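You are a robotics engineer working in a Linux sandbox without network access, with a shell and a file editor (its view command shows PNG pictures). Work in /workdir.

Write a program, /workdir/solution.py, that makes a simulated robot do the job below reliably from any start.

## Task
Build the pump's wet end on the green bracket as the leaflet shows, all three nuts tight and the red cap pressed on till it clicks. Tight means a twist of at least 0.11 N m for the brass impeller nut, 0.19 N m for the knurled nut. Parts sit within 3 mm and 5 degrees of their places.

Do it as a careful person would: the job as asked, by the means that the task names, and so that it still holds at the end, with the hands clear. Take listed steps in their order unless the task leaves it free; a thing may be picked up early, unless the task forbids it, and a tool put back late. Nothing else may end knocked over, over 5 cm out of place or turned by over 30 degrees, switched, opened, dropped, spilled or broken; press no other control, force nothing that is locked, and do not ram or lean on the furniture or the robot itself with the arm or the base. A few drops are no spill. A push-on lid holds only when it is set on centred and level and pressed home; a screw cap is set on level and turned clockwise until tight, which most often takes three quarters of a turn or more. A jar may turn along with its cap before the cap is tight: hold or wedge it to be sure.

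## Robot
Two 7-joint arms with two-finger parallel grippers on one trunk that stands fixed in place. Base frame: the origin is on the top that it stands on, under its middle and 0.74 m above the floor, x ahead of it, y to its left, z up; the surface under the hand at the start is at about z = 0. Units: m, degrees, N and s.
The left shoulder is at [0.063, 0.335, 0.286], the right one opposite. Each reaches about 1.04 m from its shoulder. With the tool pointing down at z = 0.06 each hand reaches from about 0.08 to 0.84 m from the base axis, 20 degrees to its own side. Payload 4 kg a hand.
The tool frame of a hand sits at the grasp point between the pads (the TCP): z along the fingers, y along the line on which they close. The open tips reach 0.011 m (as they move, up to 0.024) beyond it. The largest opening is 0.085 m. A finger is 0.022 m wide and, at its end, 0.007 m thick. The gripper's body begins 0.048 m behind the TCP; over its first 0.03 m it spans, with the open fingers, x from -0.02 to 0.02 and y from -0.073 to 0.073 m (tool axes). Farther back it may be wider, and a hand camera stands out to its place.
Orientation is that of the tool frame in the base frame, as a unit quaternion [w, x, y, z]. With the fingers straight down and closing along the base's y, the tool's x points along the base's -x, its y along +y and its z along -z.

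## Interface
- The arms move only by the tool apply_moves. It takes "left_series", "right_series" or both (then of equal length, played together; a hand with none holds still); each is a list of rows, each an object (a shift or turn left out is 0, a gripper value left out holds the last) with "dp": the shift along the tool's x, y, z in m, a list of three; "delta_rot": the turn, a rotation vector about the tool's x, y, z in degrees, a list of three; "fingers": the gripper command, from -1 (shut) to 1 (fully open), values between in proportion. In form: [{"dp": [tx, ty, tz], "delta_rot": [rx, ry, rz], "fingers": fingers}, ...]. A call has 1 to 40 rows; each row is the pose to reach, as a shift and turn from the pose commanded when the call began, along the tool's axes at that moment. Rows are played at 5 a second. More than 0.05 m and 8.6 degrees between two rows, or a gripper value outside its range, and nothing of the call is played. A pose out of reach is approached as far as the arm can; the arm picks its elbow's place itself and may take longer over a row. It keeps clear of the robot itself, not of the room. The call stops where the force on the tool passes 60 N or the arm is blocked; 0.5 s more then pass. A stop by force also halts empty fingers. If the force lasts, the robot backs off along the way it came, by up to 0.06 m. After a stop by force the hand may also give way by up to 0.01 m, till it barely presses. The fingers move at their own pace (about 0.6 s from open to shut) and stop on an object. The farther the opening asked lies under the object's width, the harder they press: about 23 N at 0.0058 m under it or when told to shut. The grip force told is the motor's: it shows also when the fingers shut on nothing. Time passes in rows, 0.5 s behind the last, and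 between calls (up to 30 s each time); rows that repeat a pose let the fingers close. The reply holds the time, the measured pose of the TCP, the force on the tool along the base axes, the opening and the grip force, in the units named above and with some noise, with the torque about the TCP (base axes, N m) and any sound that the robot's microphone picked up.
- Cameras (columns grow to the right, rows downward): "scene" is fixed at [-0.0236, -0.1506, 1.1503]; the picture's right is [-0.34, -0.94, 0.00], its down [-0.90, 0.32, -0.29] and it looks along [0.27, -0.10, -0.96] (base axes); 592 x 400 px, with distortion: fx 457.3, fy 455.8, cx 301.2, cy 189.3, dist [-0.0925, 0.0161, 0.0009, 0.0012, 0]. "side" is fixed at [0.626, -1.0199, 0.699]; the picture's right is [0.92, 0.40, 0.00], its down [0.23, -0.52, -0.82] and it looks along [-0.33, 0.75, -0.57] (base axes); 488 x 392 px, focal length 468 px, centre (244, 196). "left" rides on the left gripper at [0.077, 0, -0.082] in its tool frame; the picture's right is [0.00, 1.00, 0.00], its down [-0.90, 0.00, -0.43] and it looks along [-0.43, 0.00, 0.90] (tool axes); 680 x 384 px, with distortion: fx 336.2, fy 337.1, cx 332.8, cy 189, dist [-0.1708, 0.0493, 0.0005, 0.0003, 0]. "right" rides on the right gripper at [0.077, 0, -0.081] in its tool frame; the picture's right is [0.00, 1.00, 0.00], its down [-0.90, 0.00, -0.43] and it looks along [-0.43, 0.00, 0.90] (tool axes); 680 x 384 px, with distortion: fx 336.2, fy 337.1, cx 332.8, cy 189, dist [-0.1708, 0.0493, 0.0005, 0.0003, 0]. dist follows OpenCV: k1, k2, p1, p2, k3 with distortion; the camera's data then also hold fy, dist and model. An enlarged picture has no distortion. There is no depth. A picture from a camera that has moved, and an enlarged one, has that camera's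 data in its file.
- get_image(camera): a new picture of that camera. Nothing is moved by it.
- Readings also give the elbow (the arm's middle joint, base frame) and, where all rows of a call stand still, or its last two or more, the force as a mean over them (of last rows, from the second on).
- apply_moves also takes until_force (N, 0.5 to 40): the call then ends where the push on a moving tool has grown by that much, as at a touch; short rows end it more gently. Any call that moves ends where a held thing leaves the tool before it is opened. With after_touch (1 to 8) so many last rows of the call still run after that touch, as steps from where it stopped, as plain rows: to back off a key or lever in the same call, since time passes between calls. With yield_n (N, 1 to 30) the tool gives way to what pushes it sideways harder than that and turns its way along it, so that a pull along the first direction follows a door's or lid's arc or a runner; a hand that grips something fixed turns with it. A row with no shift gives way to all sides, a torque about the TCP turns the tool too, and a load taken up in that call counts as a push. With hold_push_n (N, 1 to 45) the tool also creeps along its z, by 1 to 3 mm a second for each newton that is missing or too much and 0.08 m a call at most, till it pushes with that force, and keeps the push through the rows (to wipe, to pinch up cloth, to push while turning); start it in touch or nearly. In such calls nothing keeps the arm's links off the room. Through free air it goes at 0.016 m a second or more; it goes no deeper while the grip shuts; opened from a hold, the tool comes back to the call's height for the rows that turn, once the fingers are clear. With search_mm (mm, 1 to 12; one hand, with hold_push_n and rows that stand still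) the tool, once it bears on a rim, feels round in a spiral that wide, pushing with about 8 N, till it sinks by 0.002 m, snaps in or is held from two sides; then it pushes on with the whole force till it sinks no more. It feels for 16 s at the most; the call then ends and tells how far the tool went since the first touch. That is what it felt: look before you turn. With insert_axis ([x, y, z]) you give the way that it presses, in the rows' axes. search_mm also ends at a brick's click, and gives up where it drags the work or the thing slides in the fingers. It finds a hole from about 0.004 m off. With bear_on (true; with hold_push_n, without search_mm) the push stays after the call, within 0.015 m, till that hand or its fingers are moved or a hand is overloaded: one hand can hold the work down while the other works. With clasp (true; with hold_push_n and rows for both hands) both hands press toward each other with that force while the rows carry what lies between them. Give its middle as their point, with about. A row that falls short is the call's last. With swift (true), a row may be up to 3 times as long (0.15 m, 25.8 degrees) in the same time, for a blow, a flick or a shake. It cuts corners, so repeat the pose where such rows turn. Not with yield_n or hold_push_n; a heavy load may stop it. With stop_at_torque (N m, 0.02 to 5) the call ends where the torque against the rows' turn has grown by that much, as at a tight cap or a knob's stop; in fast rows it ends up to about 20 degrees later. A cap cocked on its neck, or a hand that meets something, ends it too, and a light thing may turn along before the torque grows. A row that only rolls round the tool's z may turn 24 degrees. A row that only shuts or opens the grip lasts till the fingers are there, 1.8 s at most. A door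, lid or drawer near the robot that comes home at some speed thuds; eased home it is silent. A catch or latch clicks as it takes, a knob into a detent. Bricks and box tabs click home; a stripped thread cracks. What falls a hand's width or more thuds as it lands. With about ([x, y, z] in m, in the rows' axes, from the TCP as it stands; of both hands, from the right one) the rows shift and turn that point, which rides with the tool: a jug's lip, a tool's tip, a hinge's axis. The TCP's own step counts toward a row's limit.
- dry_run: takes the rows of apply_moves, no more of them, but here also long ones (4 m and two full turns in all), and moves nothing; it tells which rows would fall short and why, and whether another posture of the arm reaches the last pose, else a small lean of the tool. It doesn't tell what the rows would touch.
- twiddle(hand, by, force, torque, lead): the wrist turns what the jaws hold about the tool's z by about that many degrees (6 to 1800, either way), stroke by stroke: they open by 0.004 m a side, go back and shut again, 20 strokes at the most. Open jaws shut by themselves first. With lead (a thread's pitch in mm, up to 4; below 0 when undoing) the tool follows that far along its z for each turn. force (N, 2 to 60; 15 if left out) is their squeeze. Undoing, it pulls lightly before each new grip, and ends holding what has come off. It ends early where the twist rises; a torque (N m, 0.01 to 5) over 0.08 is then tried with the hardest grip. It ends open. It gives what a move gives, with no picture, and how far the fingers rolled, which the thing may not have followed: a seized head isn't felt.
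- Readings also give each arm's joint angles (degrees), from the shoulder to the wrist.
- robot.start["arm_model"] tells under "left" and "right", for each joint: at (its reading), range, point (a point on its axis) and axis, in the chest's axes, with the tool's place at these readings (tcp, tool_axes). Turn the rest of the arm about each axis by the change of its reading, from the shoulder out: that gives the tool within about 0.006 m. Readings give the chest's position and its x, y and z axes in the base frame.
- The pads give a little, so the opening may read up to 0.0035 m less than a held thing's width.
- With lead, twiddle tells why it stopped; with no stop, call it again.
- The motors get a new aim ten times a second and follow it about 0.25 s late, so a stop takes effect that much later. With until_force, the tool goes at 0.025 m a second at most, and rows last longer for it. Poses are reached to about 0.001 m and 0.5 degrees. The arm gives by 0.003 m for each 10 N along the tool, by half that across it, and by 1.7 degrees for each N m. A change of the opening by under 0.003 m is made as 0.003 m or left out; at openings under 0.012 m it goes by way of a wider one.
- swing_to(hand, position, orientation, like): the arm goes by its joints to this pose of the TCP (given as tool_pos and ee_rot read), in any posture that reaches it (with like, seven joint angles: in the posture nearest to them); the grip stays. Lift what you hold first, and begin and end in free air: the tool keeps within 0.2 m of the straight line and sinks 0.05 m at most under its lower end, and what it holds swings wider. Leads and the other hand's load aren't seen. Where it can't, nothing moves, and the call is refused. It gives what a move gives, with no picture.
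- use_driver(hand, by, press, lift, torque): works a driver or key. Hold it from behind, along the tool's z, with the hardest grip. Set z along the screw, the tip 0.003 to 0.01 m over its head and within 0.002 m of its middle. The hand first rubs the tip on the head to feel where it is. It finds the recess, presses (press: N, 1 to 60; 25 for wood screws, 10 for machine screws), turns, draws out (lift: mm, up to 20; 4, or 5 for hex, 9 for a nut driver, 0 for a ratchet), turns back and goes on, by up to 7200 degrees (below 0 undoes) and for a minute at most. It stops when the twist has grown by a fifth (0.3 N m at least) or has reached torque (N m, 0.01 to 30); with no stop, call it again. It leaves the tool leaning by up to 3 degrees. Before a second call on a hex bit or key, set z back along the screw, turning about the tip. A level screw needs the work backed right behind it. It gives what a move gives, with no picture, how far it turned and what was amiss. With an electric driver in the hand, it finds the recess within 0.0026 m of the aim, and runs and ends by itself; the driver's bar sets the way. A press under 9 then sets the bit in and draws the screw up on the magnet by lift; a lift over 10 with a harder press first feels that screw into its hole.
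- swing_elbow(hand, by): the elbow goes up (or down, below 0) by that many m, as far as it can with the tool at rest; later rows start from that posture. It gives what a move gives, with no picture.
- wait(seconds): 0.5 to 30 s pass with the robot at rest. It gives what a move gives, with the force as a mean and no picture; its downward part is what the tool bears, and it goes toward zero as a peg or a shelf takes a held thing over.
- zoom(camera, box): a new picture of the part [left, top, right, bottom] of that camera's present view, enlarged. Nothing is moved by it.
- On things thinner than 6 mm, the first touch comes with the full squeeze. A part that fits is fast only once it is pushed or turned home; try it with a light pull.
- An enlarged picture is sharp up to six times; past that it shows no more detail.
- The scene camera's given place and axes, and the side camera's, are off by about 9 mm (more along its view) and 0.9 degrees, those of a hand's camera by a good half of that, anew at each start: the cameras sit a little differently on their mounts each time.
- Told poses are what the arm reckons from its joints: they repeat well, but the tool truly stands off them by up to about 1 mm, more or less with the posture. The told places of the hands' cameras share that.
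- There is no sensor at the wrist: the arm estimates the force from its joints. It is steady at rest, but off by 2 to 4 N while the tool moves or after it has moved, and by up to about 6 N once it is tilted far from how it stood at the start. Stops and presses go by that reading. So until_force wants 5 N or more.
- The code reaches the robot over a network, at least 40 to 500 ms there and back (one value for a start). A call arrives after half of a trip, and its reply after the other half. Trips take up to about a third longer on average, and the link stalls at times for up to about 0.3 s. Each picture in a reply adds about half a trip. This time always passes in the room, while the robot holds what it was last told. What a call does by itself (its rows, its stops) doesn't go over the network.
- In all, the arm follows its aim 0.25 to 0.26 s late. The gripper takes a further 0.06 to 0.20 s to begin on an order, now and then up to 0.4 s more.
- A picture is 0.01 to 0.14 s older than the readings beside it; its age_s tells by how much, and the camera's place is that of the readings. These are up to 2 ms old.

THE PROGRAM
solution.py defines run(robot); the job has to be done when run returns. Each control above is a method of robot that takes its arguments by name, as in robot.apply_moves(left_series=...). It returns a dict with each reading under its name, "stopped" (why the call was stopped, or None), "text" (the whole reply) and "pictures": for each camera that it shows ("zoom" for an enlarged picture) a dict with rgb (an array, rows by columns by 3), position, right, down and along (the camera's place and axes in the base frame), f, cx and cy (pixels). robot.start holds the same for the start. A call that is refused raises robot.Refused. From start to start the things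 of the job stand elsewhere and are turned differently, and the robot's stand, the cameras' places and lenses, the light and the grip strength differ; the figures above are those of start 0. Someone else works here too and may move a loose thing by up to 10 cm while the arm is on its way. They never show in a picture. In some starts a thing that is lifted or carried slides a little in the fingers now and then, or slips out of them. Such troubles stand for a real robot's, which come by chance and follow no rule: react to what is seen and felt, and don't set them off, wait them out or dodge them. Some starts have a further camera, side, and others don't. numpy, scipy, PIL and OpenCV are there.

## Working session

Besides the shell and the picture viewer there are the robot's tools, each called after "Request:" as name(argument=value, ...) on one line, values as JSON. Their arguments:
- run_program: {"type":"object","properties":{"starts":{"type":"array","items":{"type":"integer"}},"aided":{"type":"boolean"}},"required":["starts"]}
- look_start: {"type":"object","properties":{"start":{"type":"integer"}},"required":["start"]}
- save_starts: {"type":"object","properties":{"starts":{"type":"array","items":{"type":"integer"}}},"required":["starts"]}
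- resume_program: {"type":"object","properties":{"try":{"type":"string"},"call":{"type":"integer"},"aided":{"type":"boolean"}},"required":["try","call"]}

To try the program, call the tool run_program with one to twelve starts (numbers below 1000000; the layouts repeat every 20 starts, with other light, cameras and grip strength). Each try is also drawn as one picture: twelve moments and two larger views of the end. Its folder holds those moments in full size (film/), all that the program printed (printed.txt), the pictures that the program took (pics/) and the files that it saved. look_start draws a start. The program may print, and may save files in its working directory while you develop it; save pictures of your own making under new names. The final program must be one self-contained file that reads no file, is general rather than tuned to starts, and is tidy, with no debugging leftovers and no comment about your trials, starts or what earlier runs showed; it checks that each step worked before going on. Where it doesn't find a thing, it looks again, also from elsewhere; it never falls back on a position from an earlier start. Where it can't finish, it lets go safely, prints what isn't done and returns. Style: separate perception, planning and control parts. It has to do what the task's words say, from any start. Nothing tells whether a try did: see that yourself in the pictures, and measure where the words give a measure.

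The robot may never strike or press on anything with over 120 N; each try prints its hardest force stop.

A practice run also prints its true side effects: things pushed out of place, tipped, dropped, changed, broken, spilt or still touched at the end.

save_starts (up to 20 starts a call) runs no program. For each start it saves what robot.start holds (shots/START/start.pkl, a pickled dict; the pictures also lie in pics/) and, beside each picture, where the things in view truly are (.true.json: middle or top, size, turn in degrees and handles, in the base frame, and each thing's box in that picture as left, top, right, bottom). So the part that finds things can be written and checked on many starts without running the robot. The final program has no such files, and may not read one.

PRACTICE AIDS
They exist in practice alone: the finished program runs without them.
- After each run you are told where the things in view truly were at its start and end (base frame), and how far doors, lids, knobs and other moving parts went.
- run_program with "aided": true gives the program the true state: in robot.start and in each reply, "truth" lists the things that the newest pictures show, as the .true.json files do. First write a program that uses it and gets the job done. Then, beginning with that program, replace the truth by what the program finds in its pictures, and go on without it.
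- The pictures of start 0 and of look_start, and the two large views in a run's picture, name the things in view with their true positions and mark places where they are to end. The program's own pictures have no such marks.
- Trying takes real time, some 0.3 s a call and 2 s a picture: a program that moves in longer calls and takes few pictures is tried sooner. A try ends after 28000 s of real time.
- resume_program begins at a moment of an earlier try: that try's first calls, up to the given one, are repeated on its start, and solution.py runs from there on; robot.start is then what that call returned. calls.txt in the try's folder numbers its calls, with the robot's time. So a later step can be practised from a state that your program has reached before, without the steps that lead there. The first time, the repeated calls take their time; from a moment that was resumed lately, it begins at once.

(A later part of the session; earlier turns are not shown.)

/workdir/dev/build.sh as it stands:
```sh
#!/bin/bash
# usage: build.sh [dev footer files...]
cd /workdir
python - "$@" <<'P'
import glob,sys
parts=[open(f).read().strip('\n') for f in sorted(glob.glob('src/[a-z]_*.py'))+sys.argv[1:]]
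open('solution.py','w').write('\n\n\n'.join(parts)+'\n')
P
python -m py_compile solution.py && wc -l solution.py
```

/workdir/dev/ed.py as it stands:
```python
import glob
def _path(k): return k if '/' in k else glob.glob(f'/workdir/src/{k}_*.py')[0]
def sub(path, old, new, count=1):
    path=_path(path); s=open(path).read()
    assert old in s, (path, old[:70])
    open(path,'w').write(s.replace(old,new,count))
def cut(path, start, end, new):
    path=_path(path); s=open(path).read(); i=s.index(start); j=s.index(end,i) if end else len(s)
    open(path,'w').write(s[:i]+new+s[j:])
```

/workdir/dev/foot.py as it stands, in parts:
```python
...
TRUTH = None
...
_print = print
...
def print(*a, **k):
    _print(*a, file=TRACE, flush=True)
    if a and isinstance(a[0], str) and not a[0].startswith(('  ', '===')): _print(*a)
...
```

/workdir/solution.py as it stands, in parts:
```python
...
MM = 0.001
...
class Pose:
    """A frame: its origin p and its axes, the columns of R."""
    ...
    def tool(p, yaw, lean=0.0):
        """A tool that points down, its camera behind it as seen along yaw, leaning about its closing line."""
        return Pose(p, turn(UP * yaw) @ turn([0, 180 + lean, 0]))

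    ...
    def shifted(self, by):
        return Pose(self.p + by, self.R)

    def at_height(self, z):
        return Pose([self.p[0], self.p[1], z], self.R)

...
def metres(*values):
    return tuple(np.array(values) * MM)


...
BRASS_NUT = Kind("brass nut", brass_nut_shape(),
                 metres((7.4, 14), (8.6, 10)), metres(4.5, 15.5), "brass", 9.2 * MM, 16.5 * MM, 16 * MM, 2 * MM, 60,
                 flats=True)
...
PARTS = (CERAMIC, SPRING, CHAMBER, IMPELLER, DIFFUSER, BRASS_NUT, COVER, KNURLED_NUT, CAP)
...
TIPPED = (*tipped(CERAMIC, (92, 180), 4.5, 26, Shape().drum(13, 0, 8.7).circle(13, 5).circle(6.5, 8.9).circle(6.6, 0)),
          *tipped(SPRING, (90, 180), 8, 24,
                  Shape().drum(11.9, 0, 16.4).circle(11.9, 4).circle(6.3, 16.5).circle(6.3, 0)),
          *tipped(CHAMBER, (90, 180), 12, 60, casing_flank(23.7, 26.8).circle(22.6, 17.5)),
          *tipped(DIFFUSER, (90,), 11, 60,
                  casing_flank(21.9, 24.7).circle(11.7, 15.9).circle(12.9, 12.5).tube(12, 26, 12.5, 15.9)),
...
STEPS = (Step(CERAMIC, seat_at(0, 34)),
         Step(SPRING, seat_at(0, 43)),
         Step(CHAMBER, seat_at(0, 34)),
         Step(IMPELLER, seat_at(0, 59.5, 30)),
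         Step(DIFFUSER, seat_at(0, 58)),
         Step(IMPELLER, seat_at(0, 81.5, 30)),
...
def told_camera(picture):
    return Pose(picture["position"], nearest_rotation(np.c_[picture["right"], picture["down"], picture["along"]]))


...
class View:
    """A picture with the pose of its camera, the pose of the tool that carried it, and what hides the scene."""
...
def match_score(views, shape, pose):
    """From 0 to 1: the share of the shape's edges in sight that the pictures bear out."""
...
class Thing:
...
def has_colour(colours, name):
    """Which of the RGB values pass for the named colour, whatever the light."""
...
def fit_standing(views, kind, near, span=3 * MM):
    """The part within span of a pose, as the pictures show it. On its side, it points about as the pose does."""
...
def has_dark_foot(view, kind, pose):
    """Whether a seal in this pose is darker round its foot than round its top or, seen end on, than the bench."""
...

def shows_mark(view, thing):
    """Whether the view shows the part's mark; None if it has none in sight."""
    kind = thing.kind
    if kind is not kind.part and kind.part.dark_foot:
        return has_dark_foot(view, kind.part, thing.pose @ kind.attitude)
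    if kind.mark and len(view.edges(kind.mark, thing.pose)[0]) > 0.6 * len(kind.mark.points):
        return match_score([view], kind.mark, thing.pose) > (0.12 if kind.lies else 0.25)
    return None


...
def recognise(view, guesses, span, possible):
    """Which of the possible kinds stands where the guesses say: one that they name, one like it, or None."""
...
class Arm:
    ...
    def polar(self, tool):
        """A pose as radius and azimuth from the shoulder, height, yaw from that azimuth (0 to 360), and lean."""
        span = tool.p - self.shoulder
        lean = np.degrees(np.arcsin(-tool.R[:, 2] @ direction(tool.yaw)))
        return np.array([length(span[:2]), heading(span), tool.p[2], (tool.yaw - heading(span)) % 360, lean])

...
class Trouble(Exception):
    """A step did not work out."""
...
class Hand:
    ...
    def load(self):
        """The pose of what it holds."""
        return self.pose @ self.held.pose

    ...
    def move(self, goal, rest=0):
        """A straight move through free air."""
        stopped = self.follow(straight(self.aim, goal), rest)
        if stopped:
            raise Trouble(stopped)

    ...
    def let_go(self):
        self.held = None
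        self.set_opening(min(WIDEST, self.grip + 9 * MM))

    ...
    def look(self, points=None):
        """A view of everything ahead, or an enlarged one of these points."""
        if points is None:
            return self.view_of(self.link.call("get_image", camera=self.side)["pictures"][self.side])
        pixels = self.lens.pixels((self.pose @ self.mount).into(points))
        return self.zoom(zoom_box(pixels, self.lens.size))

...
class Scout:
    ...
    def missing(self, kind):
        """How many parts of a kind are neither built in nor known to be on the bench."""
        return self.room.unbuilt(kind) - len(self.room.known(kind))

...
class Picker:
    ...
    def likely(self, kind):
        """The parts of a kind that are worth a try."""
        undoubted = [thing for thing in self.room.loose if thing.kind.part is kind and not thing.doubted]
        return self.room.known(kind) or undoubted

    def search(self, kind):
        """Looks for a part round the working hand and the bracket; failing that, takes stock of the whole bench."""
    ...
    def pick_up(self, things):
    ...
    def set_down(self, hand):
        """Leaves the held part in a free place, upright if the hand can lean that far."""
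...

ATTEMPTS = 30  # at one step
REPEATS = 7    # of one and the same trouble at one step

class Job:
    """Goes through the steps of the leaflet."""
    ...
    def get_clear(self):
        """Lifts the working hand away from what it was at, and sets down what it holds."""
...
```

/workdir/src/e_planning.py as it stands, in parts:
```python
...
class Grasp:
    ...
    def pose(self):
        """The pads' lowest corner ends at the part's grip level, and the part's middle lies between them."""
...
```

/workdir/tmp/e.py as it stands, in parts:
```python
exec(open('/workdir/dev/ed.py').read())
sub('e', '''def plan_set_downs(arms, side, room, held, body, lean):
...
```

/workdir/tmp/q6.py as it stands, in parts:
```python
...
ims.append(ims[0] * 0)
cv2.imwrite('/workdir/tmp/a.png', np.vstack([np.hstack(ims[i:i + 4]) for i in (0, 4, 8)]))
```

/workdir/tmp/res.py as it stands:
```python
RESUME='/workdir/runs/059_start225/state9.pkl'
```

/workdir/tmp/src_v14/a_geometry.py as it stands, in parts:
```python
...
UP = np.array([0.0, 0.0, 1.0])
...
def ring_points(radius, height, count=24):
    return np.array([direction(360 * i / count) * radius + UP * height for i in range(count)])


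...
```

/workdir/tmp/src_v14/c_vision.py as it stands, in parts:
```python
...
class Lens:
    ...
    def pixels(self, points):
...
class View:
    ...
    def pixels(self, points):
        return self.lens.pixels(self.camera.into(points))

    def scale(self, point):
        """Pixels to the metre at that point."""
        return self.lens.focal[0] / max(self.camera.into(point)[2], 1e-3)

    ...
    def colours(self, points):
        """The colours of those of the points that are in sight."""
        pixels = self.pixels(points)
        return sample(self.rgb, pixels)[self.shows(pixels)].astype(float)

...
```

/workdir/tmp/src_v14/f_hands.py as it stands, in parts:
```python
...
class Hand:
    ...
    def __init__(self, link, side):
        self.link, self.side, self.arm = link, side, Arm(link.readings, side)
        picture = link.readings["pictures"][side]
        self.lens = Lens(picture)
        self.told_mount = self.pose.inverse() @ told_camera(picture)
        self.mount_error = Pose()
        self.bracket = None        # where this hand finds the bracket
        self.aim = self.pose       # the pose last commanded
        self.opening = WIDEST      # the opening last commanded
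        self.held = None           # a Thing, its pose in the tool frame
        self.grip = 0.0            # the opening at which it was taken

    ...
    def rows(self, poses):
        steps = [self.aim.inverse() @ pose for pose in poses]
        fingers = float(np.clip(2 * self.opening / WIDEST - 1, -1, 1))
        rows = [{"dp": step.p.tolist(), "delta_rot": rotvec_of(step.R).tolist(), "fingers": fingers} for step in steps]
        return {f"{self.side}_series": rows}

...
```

```bash
cd /workdir && df -h . | tail -1; cp solution.py tmp/cur.py; cat > tmp/brassrec.py <<'E'
import importlib.util,sys,numpy as np,pickle,glob,json,cv2,os
spec=importlib.util.spec_from_file_location('S','tmp/cur.py'); S=importlib.util.module_from_spec(spec); sys.modules['S']=S; spec.loader.exec_module(S)
from S import *
def view_of(e):
    v=View(dict(rgb=e['rgb'],f=e['focal'][0],fy=e['focal'][1],cx=e['centre'][0]+.5,cy=e['centre'][1]+.5,dist=e['bend']),Pose(*e['camera']))
    v.clear=np.unpackbits(e['clear'])[:v.clear.size].reshape(v.clear.shape); return v
poss=[k for k in PARTS+TIPPED if k.part is BRASS_NUT]
HEAD=[k for k in poss if k.attitude.tilt>170][0]
if sys.argv[1]=='collect':
    out=[]
    for f in sorted(glob.glob('runs/*/log.pkl'))[-75:]:
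        try: L=pickle.load(open(f,'rb'))
        except Exception: continue
        out+=[dict(e,run=f) for e in L if e['tag']=='rec' and e.get('kind')=='brass nut']
    pickle.dump(out,open('tmp/brass.pkl','wb')); print(len(out))
elif sys.argv[1]=='old':
    L=pickle.load(open('tmp/brass.pkl','rb')); res=[]
    for i,e in enumerate(L):
        v=view_of(e); g=Thing(BRASS_NUT,Pose(e['pose'][0]))
        h=fit_standing([v],HEAD,g.pose,8*MM); m=match_score([v],HEAD.mark,h.pose)
        res.append((m,h.score,e['score'],e.get('lie'),i,e['run']))
        if m>0.2:
            r=recognise(v,[g],8*MM,poss); print(i,e['run'],e.get('lie'),'mark %.2f head %.2f was %.2f'%(m,h.score,e['score']),'->',r and (round(r.kind.attitude.tilt),round(r.score,2)),flush=True)
    print(len(res),np.percentile([r[0] for r in res],[50,90,99,100]))
else:
    for n in (332,336,372,373,377,380,444,448,507,508,513,679,707,708,549,590,787):
        f=f'runs/069_start424/pics/{n}_zoom'; pic=json.load(open(f+'.json')); pic['rgb']=cv2.imread(f+'.png')[:,:,::-1].copy()
        v=View(pic,told_camera(pic))
        ys,xs=np.nonzero(has_colour(pic['rgb'][:,230:450],'brass')); px=np.array([np.median(xs)+230,np.median(ys)])
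        ray=v.camera.R@np.r_[(px-v.lens.centre)/v.lens.focal,1]; p=v.camera.p+ray*(0.009-v.camera.p[2])/ray[2]
        g=Thing(BRASS_NUT,Pose(p*[1,1,0])); h=fit_standing([v],HEAD,g.pose,8*MM); u=fit_standing([v],BRASS_NUT,g.pose,8*MM)
        r=recognise(v,[g],8*MM,poss)
        print(n,'mark %.2f head %.2f upright %.2f'%(match_score([v],HEAD.mark,h.pose),h.score,u.score),'->',r and (round(r.kind.attitude.tilt),round(r.score,2)))
E
python tmp/brassrec.py new; time python tmp/brassrec.py collect; time python tmp/brassrec.py old
```

```text
/dev/vda        252G   33G   49G  41% /
332 mark 0.17 head 0.17 upright 0.36 -> None
336 mark 0.09 head 0.23 upright 0.34 -> (90, 0.28)
372 mark 0.93 head 0.61 upright 0.52 -> (180, 0.61)
373 mark 0.92 head 0.60 upright 0.52 -> (180, 0.6)
377 mark 0.65 head 0.34 upright 0.41 -> None
380 mark 0.57 head 0.28 upright 0.32 -> None
444 mark 0.97 head 0.66 upright 0.57 -> (180, 0.66)
448 mark 0.70 head 0.36 upright 0.42 -> None
507 mark 0.05 head 0.27 upright 0.36 -> None
508 mark 0.04 head 0.29 upright 0.38 -> (90, 0.28)
513 mark 0.02 head 0.22 upright 0.33 -> None
679 mark 0.87 head 0.48 upright 0.45 -> (180, 0.48)
707 mark 0.97 head 0.69 upright 0.58 -> (180, 0.69)
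708 mark 0.97 head 0.68 upright 0.58 -> (180, 0.68)
549 mark 0.06 head 0.18 upright 0.21 -> (90, 0.35)
590 mark 0.00 head 0.13 upright 0.18 -> (90, 0.34)
787 mark 0.19 head 0.22 upright 0.24 -> (90, 0.56)
154
0 runs/038_start82/log.pkl 0 mark 0.49 head 0.66 was 0.77 -> (180, 0.66)
2 runs/038_start83/log.pkl 0 mark 0.41 head 0.61 was 0.71 -> (180, 0.61)
3 runs/038_start83/log.pkl 0 mark 0.21 head 0.57 was 0.70 -> (0, 0.7)
6 runs/038_start86/log.pkl 0 mark 0.39 head 0.63 was 0.75 -> (180, 0.63)
8 runs/041_start84/log.pkl 0 mark 0.46 head 0.63 was 0.72 -> (180, 0.63)
9 runs/041_start84/log.pkl 0 mark 0.46 head 0.64 was 0.70 -> (180, 0.64)
10 runs/041_start84/log.pkl 0 mark 0.44 head 0.64 was 0.71 -> (180, 0.64)
11 runs/041_start84/log.pkl 0 mark 0.42 head 0.63 was 0.69 -> (180, 0.63)
12 runs/041_start84/log.pkl 0 mark 0.42 head 0.63 was 0.69 -> (180, 0.63)
13 runs/041_start84/log.pkl 0 mark 0.45 head 0.64 was 0.70 -> (180, 0.64)
14 runs/041_start84/log.pkl 0 mark 0.46 head 0.64 was 0.71 -> (180, 0.64)
16 runs/041_start84/log.pkl 0 mark 0.65 head 0.54 was 0.47 -> (180, 0.54)
17 runs/041_start84/log.pkl 0 mark 0.96 head 0.67 was 0.43 -> (180, 0.67)
18 runs/041_start84/log.pkl 0 mark 0.96 head 0.66 was 0.54 -> (180, 0.66)
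19 runs/041_start87/log.pkl 0 mark 0.46 head 0.66 was 0.76 -> (180, 0.66)
21 runs/041_start87/log.pkl 0 mark 0.86 head 0.69 was 0.49 -> (180, 0.69)
22 runs/041_start87/log.pkl 0 mark 0.95 head 0.70 was 0.51 -> (180, 0.7)
23 runs/041_start87/log.pkl 0 mark 0.84 head 0.66 was 0.56 -> (180, 0.66)
24 runs/041_start87/log.pkl 0 mark 0.84 head 0.66 was 0.55 -> (180, 0.66)
25 runs/041_start87/log.pkl 0 mark 0.86 head 0.71 was 0.60 -> (180, 0.71)
26 runs/041_start87/log.pkl 0 mark 0.83 head 0.70 was 0.64 -> (180, 0.7)
28 runs/041_start88/log.pkl 0 mark 0.30 head 0.57 was 0.70 -> (180, 0.57)
29 runs/041_start88/log.pkl 0 mark 0.29 head 0.54 was 0.70 -> (180, 0.54)
30 runs/041_start88/log.pkl 0 mark 0.40 head 0.66 was 0.81 -> (180, 0.66)
31 runs/041_start88/log.pkl 0 mark 0.40 head 0.66 was 0.82 -> (180, 0.66)
37 runs/041_start88/log.pkl 0 mark 0.59 head 0.58 was 0.56 -> (180, 0.58)
38 runs/042_start101/log.pkl 0 mark 0.44 head 0.59 was 0.67 -> (180, 0.59)
41 runs/042_start105/log.pkl 0 mark 0.25 head 0.54 was 0.73 -> (0, 0.73)
43 runs/042_start108/log.pkl 0 mark 0.28 head 0.57 was 0.71 -> (180, 0.57)
45 runs/042_start110/log.pkl 0 mark 0.31 head 0.57 was 0.71 -> (180, 0.57)
48 runs/042_start113/log.pkl 0 mark 0.39 head 0.58 was 0.71 -> (180, 0.58)
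50 runs/042_start119/log.pkl 0 mark 0.30 head 0.60 was 0.72 -> (180, 0.6)
52 runs/043_start122/log.pkl 0 mark 0.40 head 0.61 was 0.73 -> (180, 0.61)
54 runs/043_start124/log.pkl 0 mark 0.42 head 0.60 was 0.70 -> (180, 0.6)
57 runs/043_start126/log.pkl 0 mark 0.30 head 0.61 was 0.72 -> (180, 0.61)
59 runs/043_start127/log.pkl 0 mark 0.29 head 0.58 was 0.74 -> (180, 0.58)
61 runs/043_start130/log.pkl 0 mark 0.26 head 0.63 was 0.74 -> (180, 0.63)
64 runs/043_start131/log.pkl 0 mark 0.29 head 0.58 was 0.68 -> (180, 0.58)
66 runs/043_start135/log.pkl 0 mark 0.26 head 0.51 was 0.63 -> (180, 0.51)
68 runs/043_start137/log.pkl 0 mark 0.32 head 0.55 was 0.73 -> (180, 0.55)
71 runs/050_start86/log.pkl 0 mark 0.33 head 0.67 was 0.80 -> (180, 0.67)
73 runs/052_start108/log.pkl 0 mark 0.26 head 0.57 was 0.70 -> (180, 0.57)
75 runs/052_start119/log.pkl 0 mark 0.29 head 0.61 was 0.72 -> (180, 0.61)
77 runs/052_start122/log.pkl 0 mark 0.41 head 0.62 was 0.73 -> (180, 0.62)
79 runs/053_start200/log.pkl 0 mark 0.30 head 0.62 was 0.79 -> (180, 0.62)
82 runs/053_start201/log.pkl 0 mark 0.49 head 0.62 was 0.69 -> (180, 0.62)
85 runs/053_start202/log.pkl 0 mark 0.47 head 0.64 was 0.75 -> (180, 0.64)
87 runs/053_start203/log.pkl 0 mark 0.42 head 0.61 was 0.69 -> (180, 0.61)
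89 runs/053_start204/log.pkl 0 mark 0.41 head 0.60 was 0.69 -> (180, 0.6)
91 runs/053_start205/log.pkl 0 mark 0.23 head 0.48 was 0.67 -> (0, 0.67)
93 runs/053_start206/log.pkl 0 mark 0.38 head 0.62 was 0.73 -> (180, 0.62)
95 runs/053_start207/log.pkl 0 mark 0.42 head 0.67 was 0.78 -> (180, 0.67)
100 runs/054_start208/log.pkl 0 mark 0.34 head 0.54 was 0.72 -> (180, 0.54)
102 runs/054_start209/log.pkl 0 mark 0.22 head 0.36 was 0.68 -> (0, 0.68)
104 runs/054_start210/log.pkl 0 mark 0.23 head 0.61 was 0.73 -> (0, 0.73)
107 runs/054_start211/log.pkl 0 mark 0.26 head 0.55 was 0.66 -> (180, 0.55)
108 runs/054_start213/log.pkl 0 mark 0.33 head 0.60 was 0.73 -> (180, 0.6)
110 runs/054_start214/log.pkl 0 mark 0.26 head 0.54 was 0.72 -> (180, 0.54)
112 runs/054_start215/log.pkl 0 mark 0.23 head 0.49 was 0.64 -> (0, 0.64)
114 runs/054_start216/log.pkl 0 mark 0.23 head 0.49 was 0.69 -> (0, 0.69)
116 runs/054_start217/log.pkl 0 mark 0.31 head 0.59 was 0.77 -> (180, 0.59)
121 runs/054_start219/log.pkl 0 mark 0.33 head 0.58 was 0.68 -> (180, 0.58)
124 runs/059_start220/log.pkl 0 mark 0.36 head 0.63 was 0.78 -> (180, 0.63)
126 runs/059_start221/log.pkl 0 mark 0.41 head 0.56 was 0.65 -> (180, 0.56)
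129 runs/059_start222/log.pkl 0 mark 0.44 head 0.63 was 0.74 -> (180, 0.63)
131 runs/059_start223/log.pkl 0 mark 0.47 head 0.65 was 0.74 -> (180, 0.65)
132 runs/059_start223/log.pkl 0 mark 0.23 head 0.61 was 0.69 -> (0, 0.69)
133 runs/059_start224/log.pkl 0 mark 0.52 head 0.64 was 0.72 -> (180, 0.64)
135 runs/059_start226/log.pkl 0 mark 0.24 head 0.56 was 0.70 -> (0, 0.7)
137 runs/059_start227/log.pkl 0 mark 0.45 head 0.64 was 0.73 -> (180, 0.64)
139 runs/059_start228/log.pkl 0 mark 0.31 head 0.60 was 0.72 -> (180, 0.6)
141 runs/059_start229/log.pkl 0 mark 0.21 head 0.37 was 0.71 -> (0, 0.7)
143 runs/059_start230/log.pkl 0 mark 0.31 head 0.63 was 0.73 -> (180, 0.63)
146 runs/059_start231/log.pkl 0 mark 0.30 head 0.55 was 0.72 -> (180, 0.55)
148 runs/068_start411/log.pkl 0 mark 0.31 head 0.51 was 0.66 -> (180, 0.51)
150 runs/068_start416/log.pkl 0 mark 0.23 head 0.35 was 0.68 -> (0, 0.68)
152 runs/070_start424/log.pkl 0 mark 0.49 head 0.60 was 0.69 -> (180, 0.6)
154 [0.19475464 0.47023714 0.95240442 0.96253683]
real	0m5.816s
user	0m1.128s
sys	0m3.500s

real	0m50.217s
user	0m50.201s
sys	0m1.427s
```

```bash
cd /workdir && cat > tmp/brass2.py <<'E'
import sys; sys.argv=['x','none']
src=open('tmp/brassrec.py').read().split("if sys.argv[1]=='collect'")[0]; exec(src)
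L=pickle.load(open('tmp/brass.pkl','rb')); items=[(str(i),view_of(e),Pose(e['pose'][0]),e.get('lie')) for i,e in enumerate(L)]
for n in (332,372,373,377,444,448,507,508,679,707,708):
    f=f'runs/069_start424/pics/{n}_zoom'; pic=json.load(open(f+'.json')); pic['rgb']=cv2.imread(f+'.png')[:,:,::-1].copy()
    v=View(pic,told_camera(pic)); S0=pickle.load(open('runs/070_start424/state8.pkl','rb')); v.camera=v.camera@Pose(*S0['hands']['left']['mount_error'])
    ys,xs=np.nonzero(has_colour(pic['rgb'][:,230:450],'brass')); px=np.array([np.median(xs)+230,np.median(ys)])
    ray=v.camera.R@np.r_[(px-v.lens.centre)/v.lens.focal,1]; p=v.camera.p+ray*(0.009-v.camera.p[2])/ray[2]
    items.append((f'n{n}',v,Pose(p*[1,1,0]),0))
ims=[];rows=[]
for name,v,p,lie in items:
    h=fit_standing([v],HEAD,p,8*MM); u=fit_standing([v],BRASS_NUT,p,8*MM); m=match_score([v],HEAD.mark,h.pose); P=h.pose@HEAD.attitude
    face=v.colours(P.out(np.vstack([ring_points(r*MM,0) for r in (5.3,6.5)]))).sum(1); hole=v.colours(P.out(np.vstack([ring_points(r*MM,0) for r in (1.5,2.8)]))).sum(1)
    if not len(face) or not len(hole): continue
    ratio=np.percentile(hole,75)/np.percentile(face,25); spread=np.percentile(face,85)/np.percentile(face,15)
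    rows.append((name,lie,m,h.score,u.score,ratio,spread))
    c=v.pixels(h.pose.out(UP*0.009)); r=v.scale(h.pose.p)*0.016
    im=cv2.warpAffine(v.rgb[:,:,::-1],np.array([[55/r,0,55-c[0]*55/r],[0,55/r,55-c[1]*55/r]]),(110,110))
    cv2.putText(im,f'{name} m{m:.2f}',(1,10),0,0.35,(0,255,255),1); cv2.putText(im,f'r{ratio:.2f} s{spread:.2f} {h.score-u.score:+.2f}',(1,106),0,0.3,(0,255,255),1); ims.append((ratio,im))
ims=[im for _,im in sorted(ims,key=lambda x:x[0])]
n=14
while len(ims)%n: ims.append(np.zeros_like(ims[0]))
cv2.imwrite('tmp/a.png',np.vstack([np.hstack(ims[i:i+n]) for i in range(0,len(ims),n)]))
for r in sorted(rows,key=lambda r:r[5])[:40]: print(r[0],r[1],*['%.2f'%x for x in r[2:]])
E
python tmp/brass2.py
```

```text
18 0 0.96 0.66 0.54 0.20 1.05
n708 0 0.98 0.71 0.50 0.25 1.08
n707 0 0.98 0.71 0.49 0.25 1.07
n444 0 0.98 0.68 0.50 0.26 1.49
17 0 0.96 0.67 0.46 0.28 1.10
n373 0 0.93 0.65 0.47 0.42 1.20
22 0 0.95 0.70 0.52 0.43 1.12
n372 0 0.94 0.66 0.47 0.46 1.19
n679 0 0.86 0.56 0.41 0.52 1.10
24 0 0.84 0.66 0.56 0.56 1.06
25 0 0.86 0.71 0.61 0.57 1.07
23 0 0.84 0.66 0.56 0.58 1.05
n448 0 0.79 0.56 0.35 0.58 3.55
26 0 0.83 0.70 0.64 0.71 1.08
21 0 0.86 0.69 0.49 0.82 1.03
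n377 0 0.70 0.54 0.33 0.93 1.96
16 0 0.65 0.54 0.47 0.95 1.06
102 0 0.22 0.36 0.68 0.99 2.25
35 90 0.10 0.27 0.26 1.00 1.18
141 0 0.21 0.37 0.70 1.04 2.05
98 90 0.10 0.37 0.30 1.18 1.28
128 0 0.07 0.39 0.47 1.26 1.64
33 90 0.14 0.37 0.25 1.30 1.38
34 90 0.13 0.25 0.33 1.43 2.15
36 0 0.01 0.41 0.57 1.48 2.10
138 0 0.07 0.41 0.46 1.56 2.21
117 0 0.14 0.37 0.65 1.57 2.85
27 90 0.01 0.11 0.09 1.57 1.81
1 0 0.10 0.45 0.56 1.62 2.74
90 0 0.00 0.25 0.53 1.65 1.95
150 0 0.23 0.35 0.68 1.77 2.16
72 0 0.15 0.52 0.62 1.78 2.69
69 0 0.12 0.38 0.66 1.79 2.92
92 0 0.01 0.44 0.56 1.82 2.07
53 0 0.11 0.41 0.49 1.87 2.92
99 0 0.05 0.48 0.61 1.89 2.19
78 0 0.10 0.40 0.48 1.94 2.86
81 0 0.04 0.41 0.53 1.98 2.23
74 0 0.04 0.47 0.59 2.00 1.93
125 0 0.10 0.47 0.55 2.01 2.36
```

View /workdir/tmp/a.png

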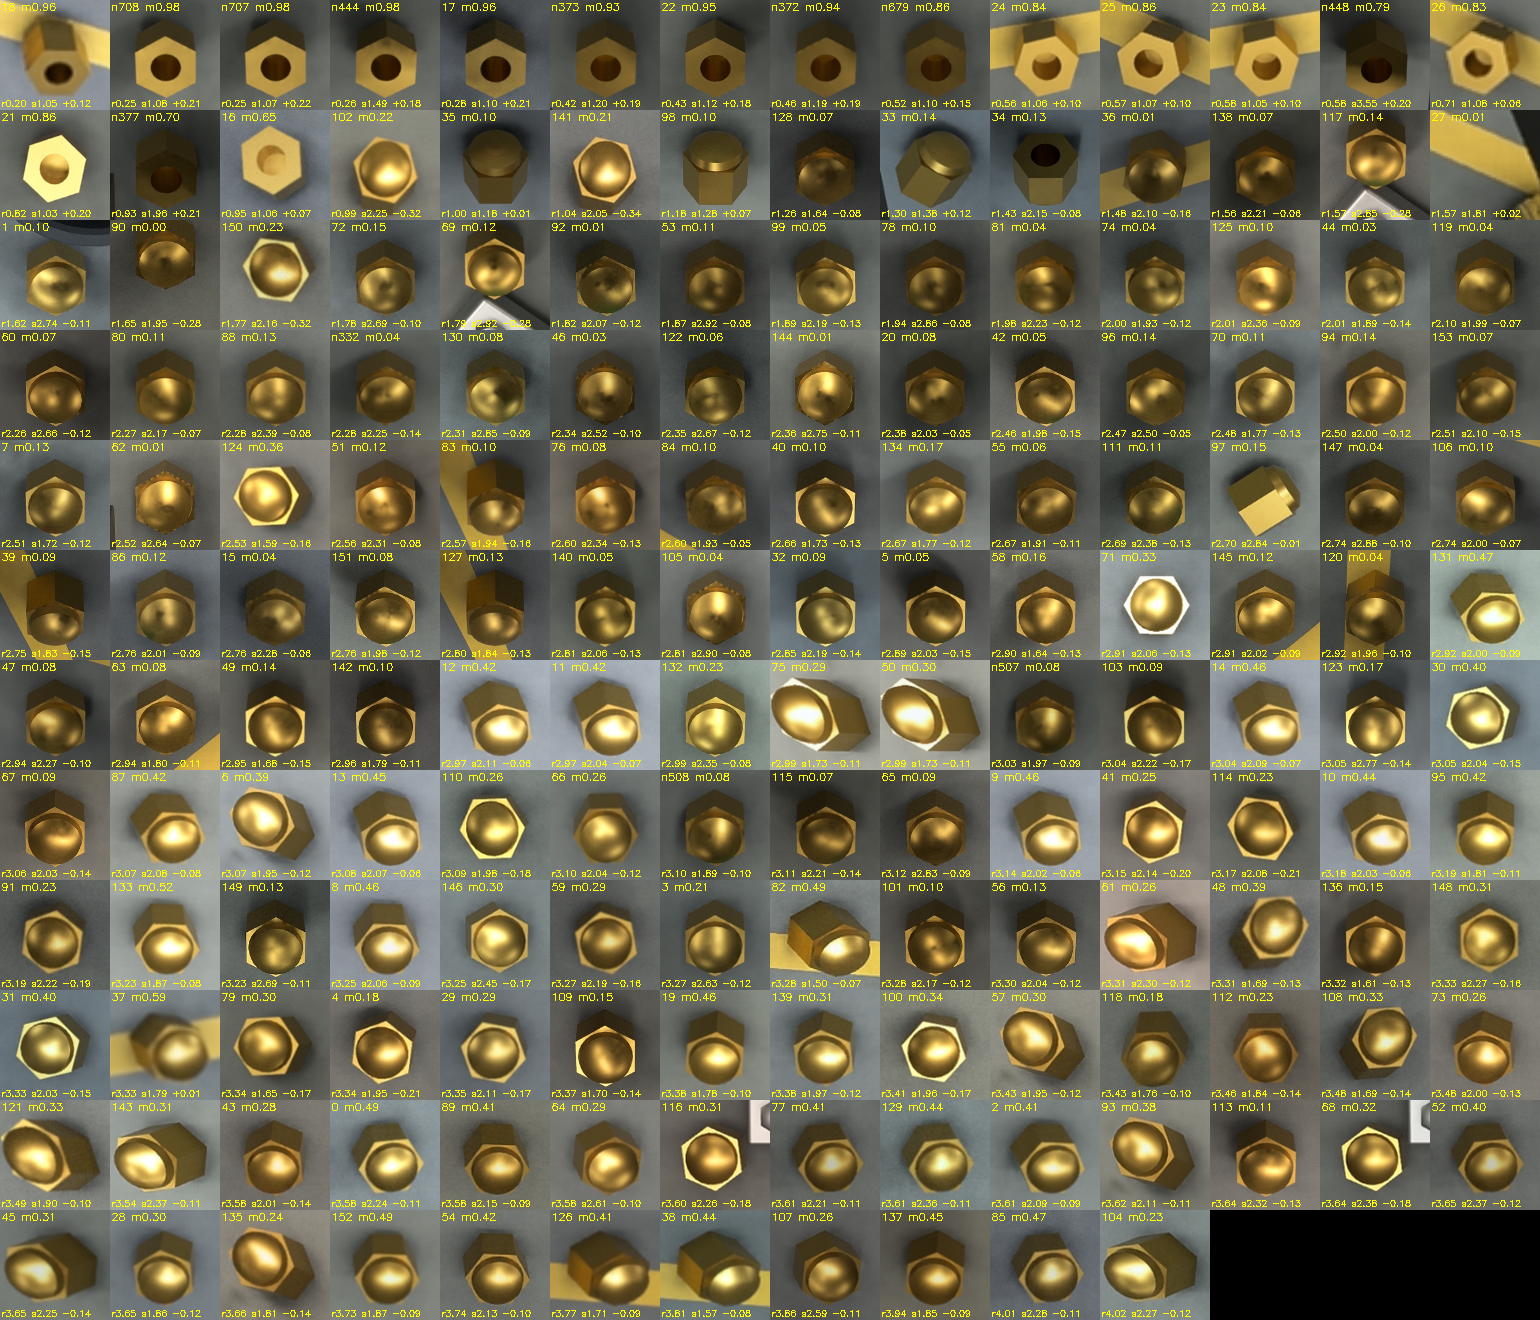

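```bash
cd /workdir && python - <<'E'
exec(open('/workdir/dev/ed.py').read())
sub('d','''def shows_mark(view, thing):
''','''def shows_hole(view, nut):
    """Whether a brass nut has its hole up. Its dome may show a round edge too, but gleams within it."""
    hole, face = (view.colours(nut.pose.out(ring_points(radius, nut.kind.height))) for radius in metres(2.3, 6))
    is_dark = bool(hole.size and face.size and hole.mean() < face.mean())
    return is_dark and match_score([view], nut.kind.mark, nut.pose) > 0.45


def shows_mark(view, thing):
''')
sub('d','''        return has_dark_foot(view, kind.part, thing.pose @ kind.attitude)
''','''        return has_dark_foot(view, kind.part, thing.pose @ kind.attitude)
    if kind.mark and kind.part is BRASS_NUT:
        return shows_hole(view, thing)
''')
sub('h','''ATTEMPTS = 30  # at one step
REPEATS = 7    #''','''ATTEMPTS = 40  # at one step
REPEATS = 10   #''')
E
dev/build.sh && cp solution.py tmp/cur.py && cat > tmp/brass3.py <<'E'
exec(open('tmp/brass2.py').read().split("ims=[];rows=[]")[0])
from collections import Counter
C=Counter()
for name,v,p,lie in items:
    r=recognise(v,[Thing(BRASS_NUT,p)],8*MM,poss); t=r and round(r.kind.attitude.tilt); C[(lie,t)]+=1
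    if t!=lie: print(name,lie,t,r and round(r.score,2))
print(C)
E
python tmp/brass3.py
cat > tmp/right.py <<'E'
# dev only: lay the brass nut on its side and stand it up again, many times, with several necks
LYING = next(k for k in TIPPED if k.part is BRASS_NUT and k.lies)
_plan_righting = plan_righting
def truth_tilt(job):
    job.crew.active.look()
    T = TRUTH['things'] if isinstance(TRUTH, dict) else TRUTH
    return [(t.get('tilt'), t['centre']) for t in T if 'brass' in t['name']]
def experiment(self, step):
    global plan_righting
    if step.kind is not BRASS_NUT: raise Trouble('end')
    P = self.picker; results = []
    for neck in NECKS:
        object.__setattr__(LYING, 'neck', neck * MM)
        for attempt in range(12):
            try:
                if self.scout.missing(BRASS_NUT) > 0: P.search(BRASS_NUT)
                self.room.upset.add(BRASS_NUT); self.room.misses = []
                things = P.likely(BRASS_NUT)
                grasp = P.pick_up(things); hand = self.crew.active
                if grasp.suits:
                    part = hand.held.pose; hand.move(Pose.tool(hand.aim.p + UP * 0.01, hand.aim.yaw, 45), rest=1)
                    hand.move(hand.aim.at_height(0.045), rest=1); hand.let_go(); hand.move(hand.aim.shifted(UP * 0.06), rest=2)
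                    _print('  toppled', truth_tilt(self)); continue
                was = round(grasp.thing.kind.attitude.tilt); w = hand.width
                P.set_down(hand); hand.move(hand.aim, rest=2)
                _print('RESULT neck', neck, 'was', was, 'lean', grasp.lean, 'skew', grasp.skew, 'w', round(w * 1e3, 1), '->', round(hand.arm.polar(hand.aim)[4]), truth_tilt(self))
                if was == 90: break
            except Trouble as t:
                _print('  trouble', t); self.get_clear()
    raise Trouble('end')
Job.do = lambda self, step: None if STEPS.index(step) < 8 else experiment(self, step)
E
grep -n "def resumed" -A3 dev/foot.py | head; echo "RESUME='/workdir/runs/070_start424/state8.pkl'; NECKS=[0,6,0,6,0,6,3,6]" > tmp/res.py; dev/build.sh dev/dbg.py tmp/res.py dev/foot.py tmp/right.py
```

```text
2603 solution.py
16 0 180 0.54
17 0 180 0.67
18 0 180 0.66
21 0 180 0.69
22 0 180 0.7
23 0 180 0.66
24 0 180 0.66
25 0 180 0.71
26 0 180 0.7
n372 0 180 0.66
n373 0 180 0.65
n377 0 180 0.54
n444 0 180 0.68
n448 0 180 0.56
n679 0 180 0.56
n707 0 180 0.71
n708 0 180 0.71
Counter({(0, 0): 142, (0, 180): 17, (90, 90): 6})
94:def resumed(robot):
95-    S = pickle.load(open(RESUME, 'rb')); K = {k.name: k for k in PARTS}
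96-    pics = {c: robot.get_image(camera=c)['pictures'][c] for c in ('left', 'right', 'scene')}
97-    robot.start = {**robot.start, **robot.wait(seconds=0.5), 'pictures': pics}
2785 solution.py
```

Request:
resume_program(try="070_start424", call=288, aided=true)

```text
start 424: the program ran to its end; ended at 2743 s after 1688 calls; force stops 0; side effects: none; picture: runs/071_start424/film.png
truly, at the start (base frame, m): ceramic seal ring middle [0.392, 0.352, 0.005], turned 25.0 degrees; spring seal middle [0.324, 0.45, 0.008], turned 96.0 degrees; steel seal chamber middle [0.451, 0.277, 0.014], turned 22.0 degrees; impeller middle [0.473, 0.083, 0.011], turned -172.0 degrees; impeller middle [0.438, 0.532, 0.011], turned -170.0 degrees; impeller middle [0.199, 0.384, 0.011], turned 50.0 degrees; diffuser ring middle [0.456, -0.203, 0.013], turned 32.0 degrees; diffuser ring middle [0.118, -0.062, 0.013], turned -129.0 degrees; inlet cover middle [0.332, 0.029, 0.027], turned 171.0 degrees; brass impeller nut middle [0.212, 0.057, 0.008], turned 63.0 degrees; knurled nut middle [0.45, 0.167, 0.009], turned 14.0 degrees; knurled nut middle [0.256, -0.195, 0.009], turned -138.0 degrees; red dust cap middle [0.201, 0.297, 0.008], turned -97.0 degrees; leaflet middle [0.624, 0.274, 0.133], turned -89.0 degrees
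truly, at the end (base frame, m): ceramic seal ring middle [0.321, 0.2, 0.038], turned -154.0 degrees; spring seal middle [0.32, 0.2, 0.051], turned -2.0 degrees; steel seal chamber middle [0.321, 0.201, 0.048], turned 112.0 degrees; impeller middle [0.32, 0.2, 0.093], turned -90.0 degrees; impeller middle [0.32, 0.2, 0.071], turned 30.0 degrees; impeller middle [0.32, 0.2, 0.115], turned -29.0 degrees; diffuser ring middle [0.32, 0.2, 0.071], turned -45.0 degrees; diffuser ring middle [0.321, 0.2, 0.093], turned -161.0 degrees; inlet cover middle [0.332, 0.029, 0.027], turned 171.0 degrees; brass impeller nut middle [0.402, 0.462, 0.009], turned -130.0 degrees; knurled nut middle [0.45, 0.167, 0.009], turned 14.0 degrees; knurled nut middle [0.256, -0.195, 0.009], turned -138.0 degrees; red dust cap middle [0.201, 0.297, 0.008], turned -97.0 degrees; leaflet middle [0.624, 0.274, 0.133], turned -89.0 degrees
s no longer as it was
  trouble it is no longer as it was
  trouble it is no longer as it was
  trouble it is no longer as it was
  trouble it is no longer as it was
  trouble it is no longer as it was
  trouble it is no longer as it was
  trouble it is no longer as it was
  trouble it is no longer as it was
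  trouble it is no longer as it was
  trouble it is no longer as it was
  trouble it is no longer as it was
  trouble it is no longer as it was
  trouble it is no longer as it was
  trouble it is no longer as it was
  trouble it is no longer as it was
  trouble it is no longer as it was
  trouble it is no longer as it was
  trouble it is no longer as it was
  trouble it is no longer as it was
  trouble it is no longer as it was
  trouble it is no longer as it was
  trouble it is no longer as it was
  trouble it is no longer as it was
  trouble it is no longer as it was
  trouble it is no longer as it was
  trouble it is no longer as it was
  trouble it is no longer as it was
  trouble it is no longer as it was
  trouble it is no longer as it was
  trouble it is no longer as it was
  trouble it is no longer as it was
  trouble it is no longer as it was
  trouble it is no longer as it was
  trouble it is no longer as it was
  trouble it is no longer as it was
  trouble it is no longer as it was
  trouble it is no longer as it was
  trouble it is no longer as it was
  trouble it is no longer as it was
  trouble it is no longer as it was
  trouble it is no longer as it was
  trouble it is no longer as it was
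  trouble it is no longer as it was
  trouble it is no longer as it was
  trouble it is no longer as it was
  trouble it is no longer as it was
  trouble it is no longer as it was
  trouble it is no longer as it was
  trouble it is no longer as it was
  trouble it is no longer as it was
  trouble it is no longer as it was
  trouble it is no longer as it was
  trouble it is no longer as it was
  trouble it is no longer as it was
  trouble it is no longer as it was
  trouble it is no longer as it was
  trouble it is no longer as it was
  trouble it is no longer as it was
  trouble it is no longer as it was
  trouble it is no longer as it was
  trouble it is no longer as it was
  trouble it is no longer as it was
  trouble it is no longer as it was
  trouble it is no longer as it was
  trouble it is no longer as it was
  trouble it is no longer as it was
Stopping: end.
Not done: brass nut, inlet cover, knurled nut, knurled nut, red cap.
real 1533 cpu 561
```

```bash
cd /workdir && grep -av "no longer" runs/071_start424/printed.txt | head -30; grep -a -n "recognise.*brass\|take \|trouble" runs/071_start424/trace.txt | cut -c1-220 | head -50
```

```text
  trouble the arm fell short
  trouble the arm fell short
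  trouble the arm fell short
  trouble the arm fell short
  trouble the arm fell short
  trouble the arm fell short
  trouble the arm fell short
  trouble the arm fell short
  trouble the brass nut left the fingers
Stopping: end.
Not done: brass nut, inlet cover, knurled nut, knurled nut, red cap.
real 1533 cpu 561
2:  recognise [('brass', 0.69)] [212.0, 59.0] -> brass nut [211.3, 57.9, -0.4] yaw=31.8 tilt=0.0 s=0.55  | true-est [0.7, -0.9, 0.1] tilt 0
3:  take left lean=0 yaw=152 cost=20 suits=True
22:  recognise [('brass', 1.0)] [372.0, 381.0] -> brass nut [372.3, 381.3, 0.2] yaw=69.3 tilt=0.0 s=0.64  | true-est [0.7, -0.3, -0.4] tilt 0
23:  take left lean=0 yaw=-171 cost=13 suits=True
42:  recognise [('brass', 1.0)] [372.0, 382.0] -> brass nut [372.1, 382.7, 0.0] yaw=69.4 tilt=0.0 s=0.67  | true-est [0.9, -0.7, -0.3] tilt 0
43:  take left lean=0 yaw=-171 cost=13 suits=True
61:  recognise [('brass', 1.0)] [371.0, 381.0] -> brass nut [371.6, 382.0, 0.0] yaw=68.5 tilt=0.0 s=0.63  | true-est [0.4, 0.0, -0.3] tilt 0
62:  take left lean=0 yaw=-171 cost=13 suits=True
81:  recognise [('brass', 1.0)] [372.0, 381.0] -> brass nut [371.2, 381.5, 0.1] yaw=68.5 tilt=0.0 s=0.66  | true-est [0.8, -0.5, -0.3] tilt 0
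82:  take left lean=0 yaw=-172 cost=13 suits=True
101:  recognise [('brass', 1.0)] [371.0, 381.0] -> brass nut [371.7, 381.9, 0.0] yaw=68.9 tilt=0.0 s=0.66  | true-est [0.3, 0.1, -0.3] tilt 0
102:  take left lean=0 yaw=-171 cost=13 suits=True
121:  recognise [('brass', 1.0)] [372.0, 382.0] -> brass nut [371.4, 382.7, 0.0] yaw=68.9 tilt=0.0 s=0.67  | true-est [0.6, -0.7, -0.3] tilt 0
122:  take left lean=0 yaw=-171 cost=13 suits=True
140:  recognise [('brass', 1.0)] [371.0, 382.0] -> brass nut [371.9, 382.5, 0.1] yaw=69.0 tilt=0.0 s=0.66  | true-est [0.1, -0.5, -0.3] tilt 0
141:  take left lean=0 yaw=-171 cost=13 suits=True
159:  recognise [('brass', 1.0)] [371.0, 382.0] -> brass nut [371.6, 382.9, 0.1] yaw=68.6 tilt=0.0 s=0.66  | true-est [0.4, 0.1, -0.3] tilt 0
160:  take left lean=0 yaw=-171 cost=13 suits=True
176:  recognise [('brass', 0.74), ('brass', 0.72)] [404.0, 466.0] -> None  | true-est [-2.0, -4.3, 0.7] tilt 146
177:  recognise [('brass', 0.35), ('brass', 0.34)] [277.0, 43.0] -> None  | true-est [124.7, 419.2, 0.7] tilt 146
178:  recognise [('brass', 0.34)] [362.0, 41.0] -> None  | true-est [40.0, 420.6, 0.7] tilt 146
179:  recognise [('brass', 0.33)] [387.0, 36.0] -> None  | true-est [14.8, 426.2, 0.7] tilt 146
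180:  recognise [('brass', 0.3)] [370.0, 291.0] -> None  | true-est [32.0, 170.6, -9.2] tilt 146
182:  recognise [('brass', 0.29), ('brass', 0.29)] [319.0, 271.0] -> None  | true-est [82.6, 190.6, -9.2] tilt 146
183:  recognise [('brass', 0.2)] [274.0, 290.0] -> None  | true-est [127.9, 172.3, -9.2] tilt 146
186:  recognise [('brass', 0.52), ('brass', 0.5)] [402.0, 457.0] -> None  | true-est [-0.1, 5.3, 0.7] tilt 146
187:  recognise [('knurl', 0.43), ('brass', 0.36)] [382.0, 23.0] -> None  | true-est [68.3, 144.4, 0.5] tilt 0
188:  recognise [('brass', 0.31), ('brass', 0.29)] [277.0, 41.0] -> None  | true-est [124.6, 421.2, 0.7] tilt 146
189:  recognise [('brass', 0.21)] [373.0, 276.0] -> None  | true-est [28.9, 185.6, -9.3] tilt 146
190:  recognise [('brass', 0.17)] [372.0, 124.0] -> None  | true-est [29.6, 337.7, -9.3] tilt 146
193:  recognise [('brass', 0.29)] [135.0, 886.0] -> None  | true-est [266.8, -423.6, 0.7] tilt 146
194:  recognise [('brass', 0.18)] [263.0, 286.0] -> None  | true-est [139.2, 175.7, 0.7] tilt 146
195:  recognise [('brass', 0.16), ('brass', 0.15)] [304.0, 276.0] -> None  | true-est [97.7, 185.6, -9.3] tilt 146
199:  recognise [('knurl', 0.39), ('brass', 0.33)] [281.0, 39.0] -> None  | true-est [168.8, 127.9, 0.5] tilt 0
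200:  recognise [('brass', 0.3)] [304.0, 45.0] -> None  | true-est [97.7, 416.6, 0.7] tilt 146
201:  recognise [('brass', 0.19)] [382.0, 27.0] -> None  | true-est [20.0, 434.8, 0.7] tilt 146
204:  recognise [('brass', 0.24)] [271.0, 115.0] -> None  | true-est [130.7, 346.8, -9.3] tilt 146
205:  recognise [('brass', 0.21)] [367.0, 115.0] -> None  | true-est [34.6, 347.4, -9.3] tilt 146
206:  recognise [('brass', 0.17)] [328.0, 132.0] -> None  | true-est [73.8, 329.8, -9.3] tilt 146
209:  recognise [('brass', 0.4)] [276.0, 40.0] -> None  | true-est [125.7, 421.7, 0.7] tilt 146
210:  recognise [('brass', 0.39), ('knurl', 0.3)] [388.0, 28.0] -> knurled nut [381.3, 23.5, -0.1] yaw=2.5 tilt=0.0 s=0.30  | true-est [68.7, 143.5, 0.6] tilt 0
211:  recognise [('brass', 0.35)] [361.0, 37.0] -> None  | true-est [41.0, 425.2, 0.7] tilt 146
212:  recognise [('brass', 0.31)] [375.0, 285.0] -> None  | true-est [27.1, 177.1, -9.3] tilt 146
213:  recognise [('brass', 0.28)] [306.0, 52.0] -> None  | true-est [95.6, 410.5, 0.7] tilt 146
214:  recognise [('brass', 0.26)] [334.0, 264.0] -> None  | true-est [67.7, 198.1, -9.3] tilt 146
215:  recognise [('brass', 0.23)] [300.0, 26.0] -> None  | true-est [101.9, 436.4, 0.7] tilt 146
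218:  recognise [('brass', 0.35)] [278.0, 38.0] -> None  | true-est [124.2, 423.5, 0.7] tilt 146
219:  recognise [('brass', 0.29)] [367.0, 37.0] -> None  | true-est [35.3, 424.9, 0.7] tilt 146
220:  recognise [('brass', 0.25)] [381.0, 118.0] -> None  | true-est [21.4, 344.1, -9.3] tilt 146
221:  recognise [('brass', 0.16)] [341.0, 141.0] -> None  | true-est [61.1, 321.2, -9.3] tilt 146
```

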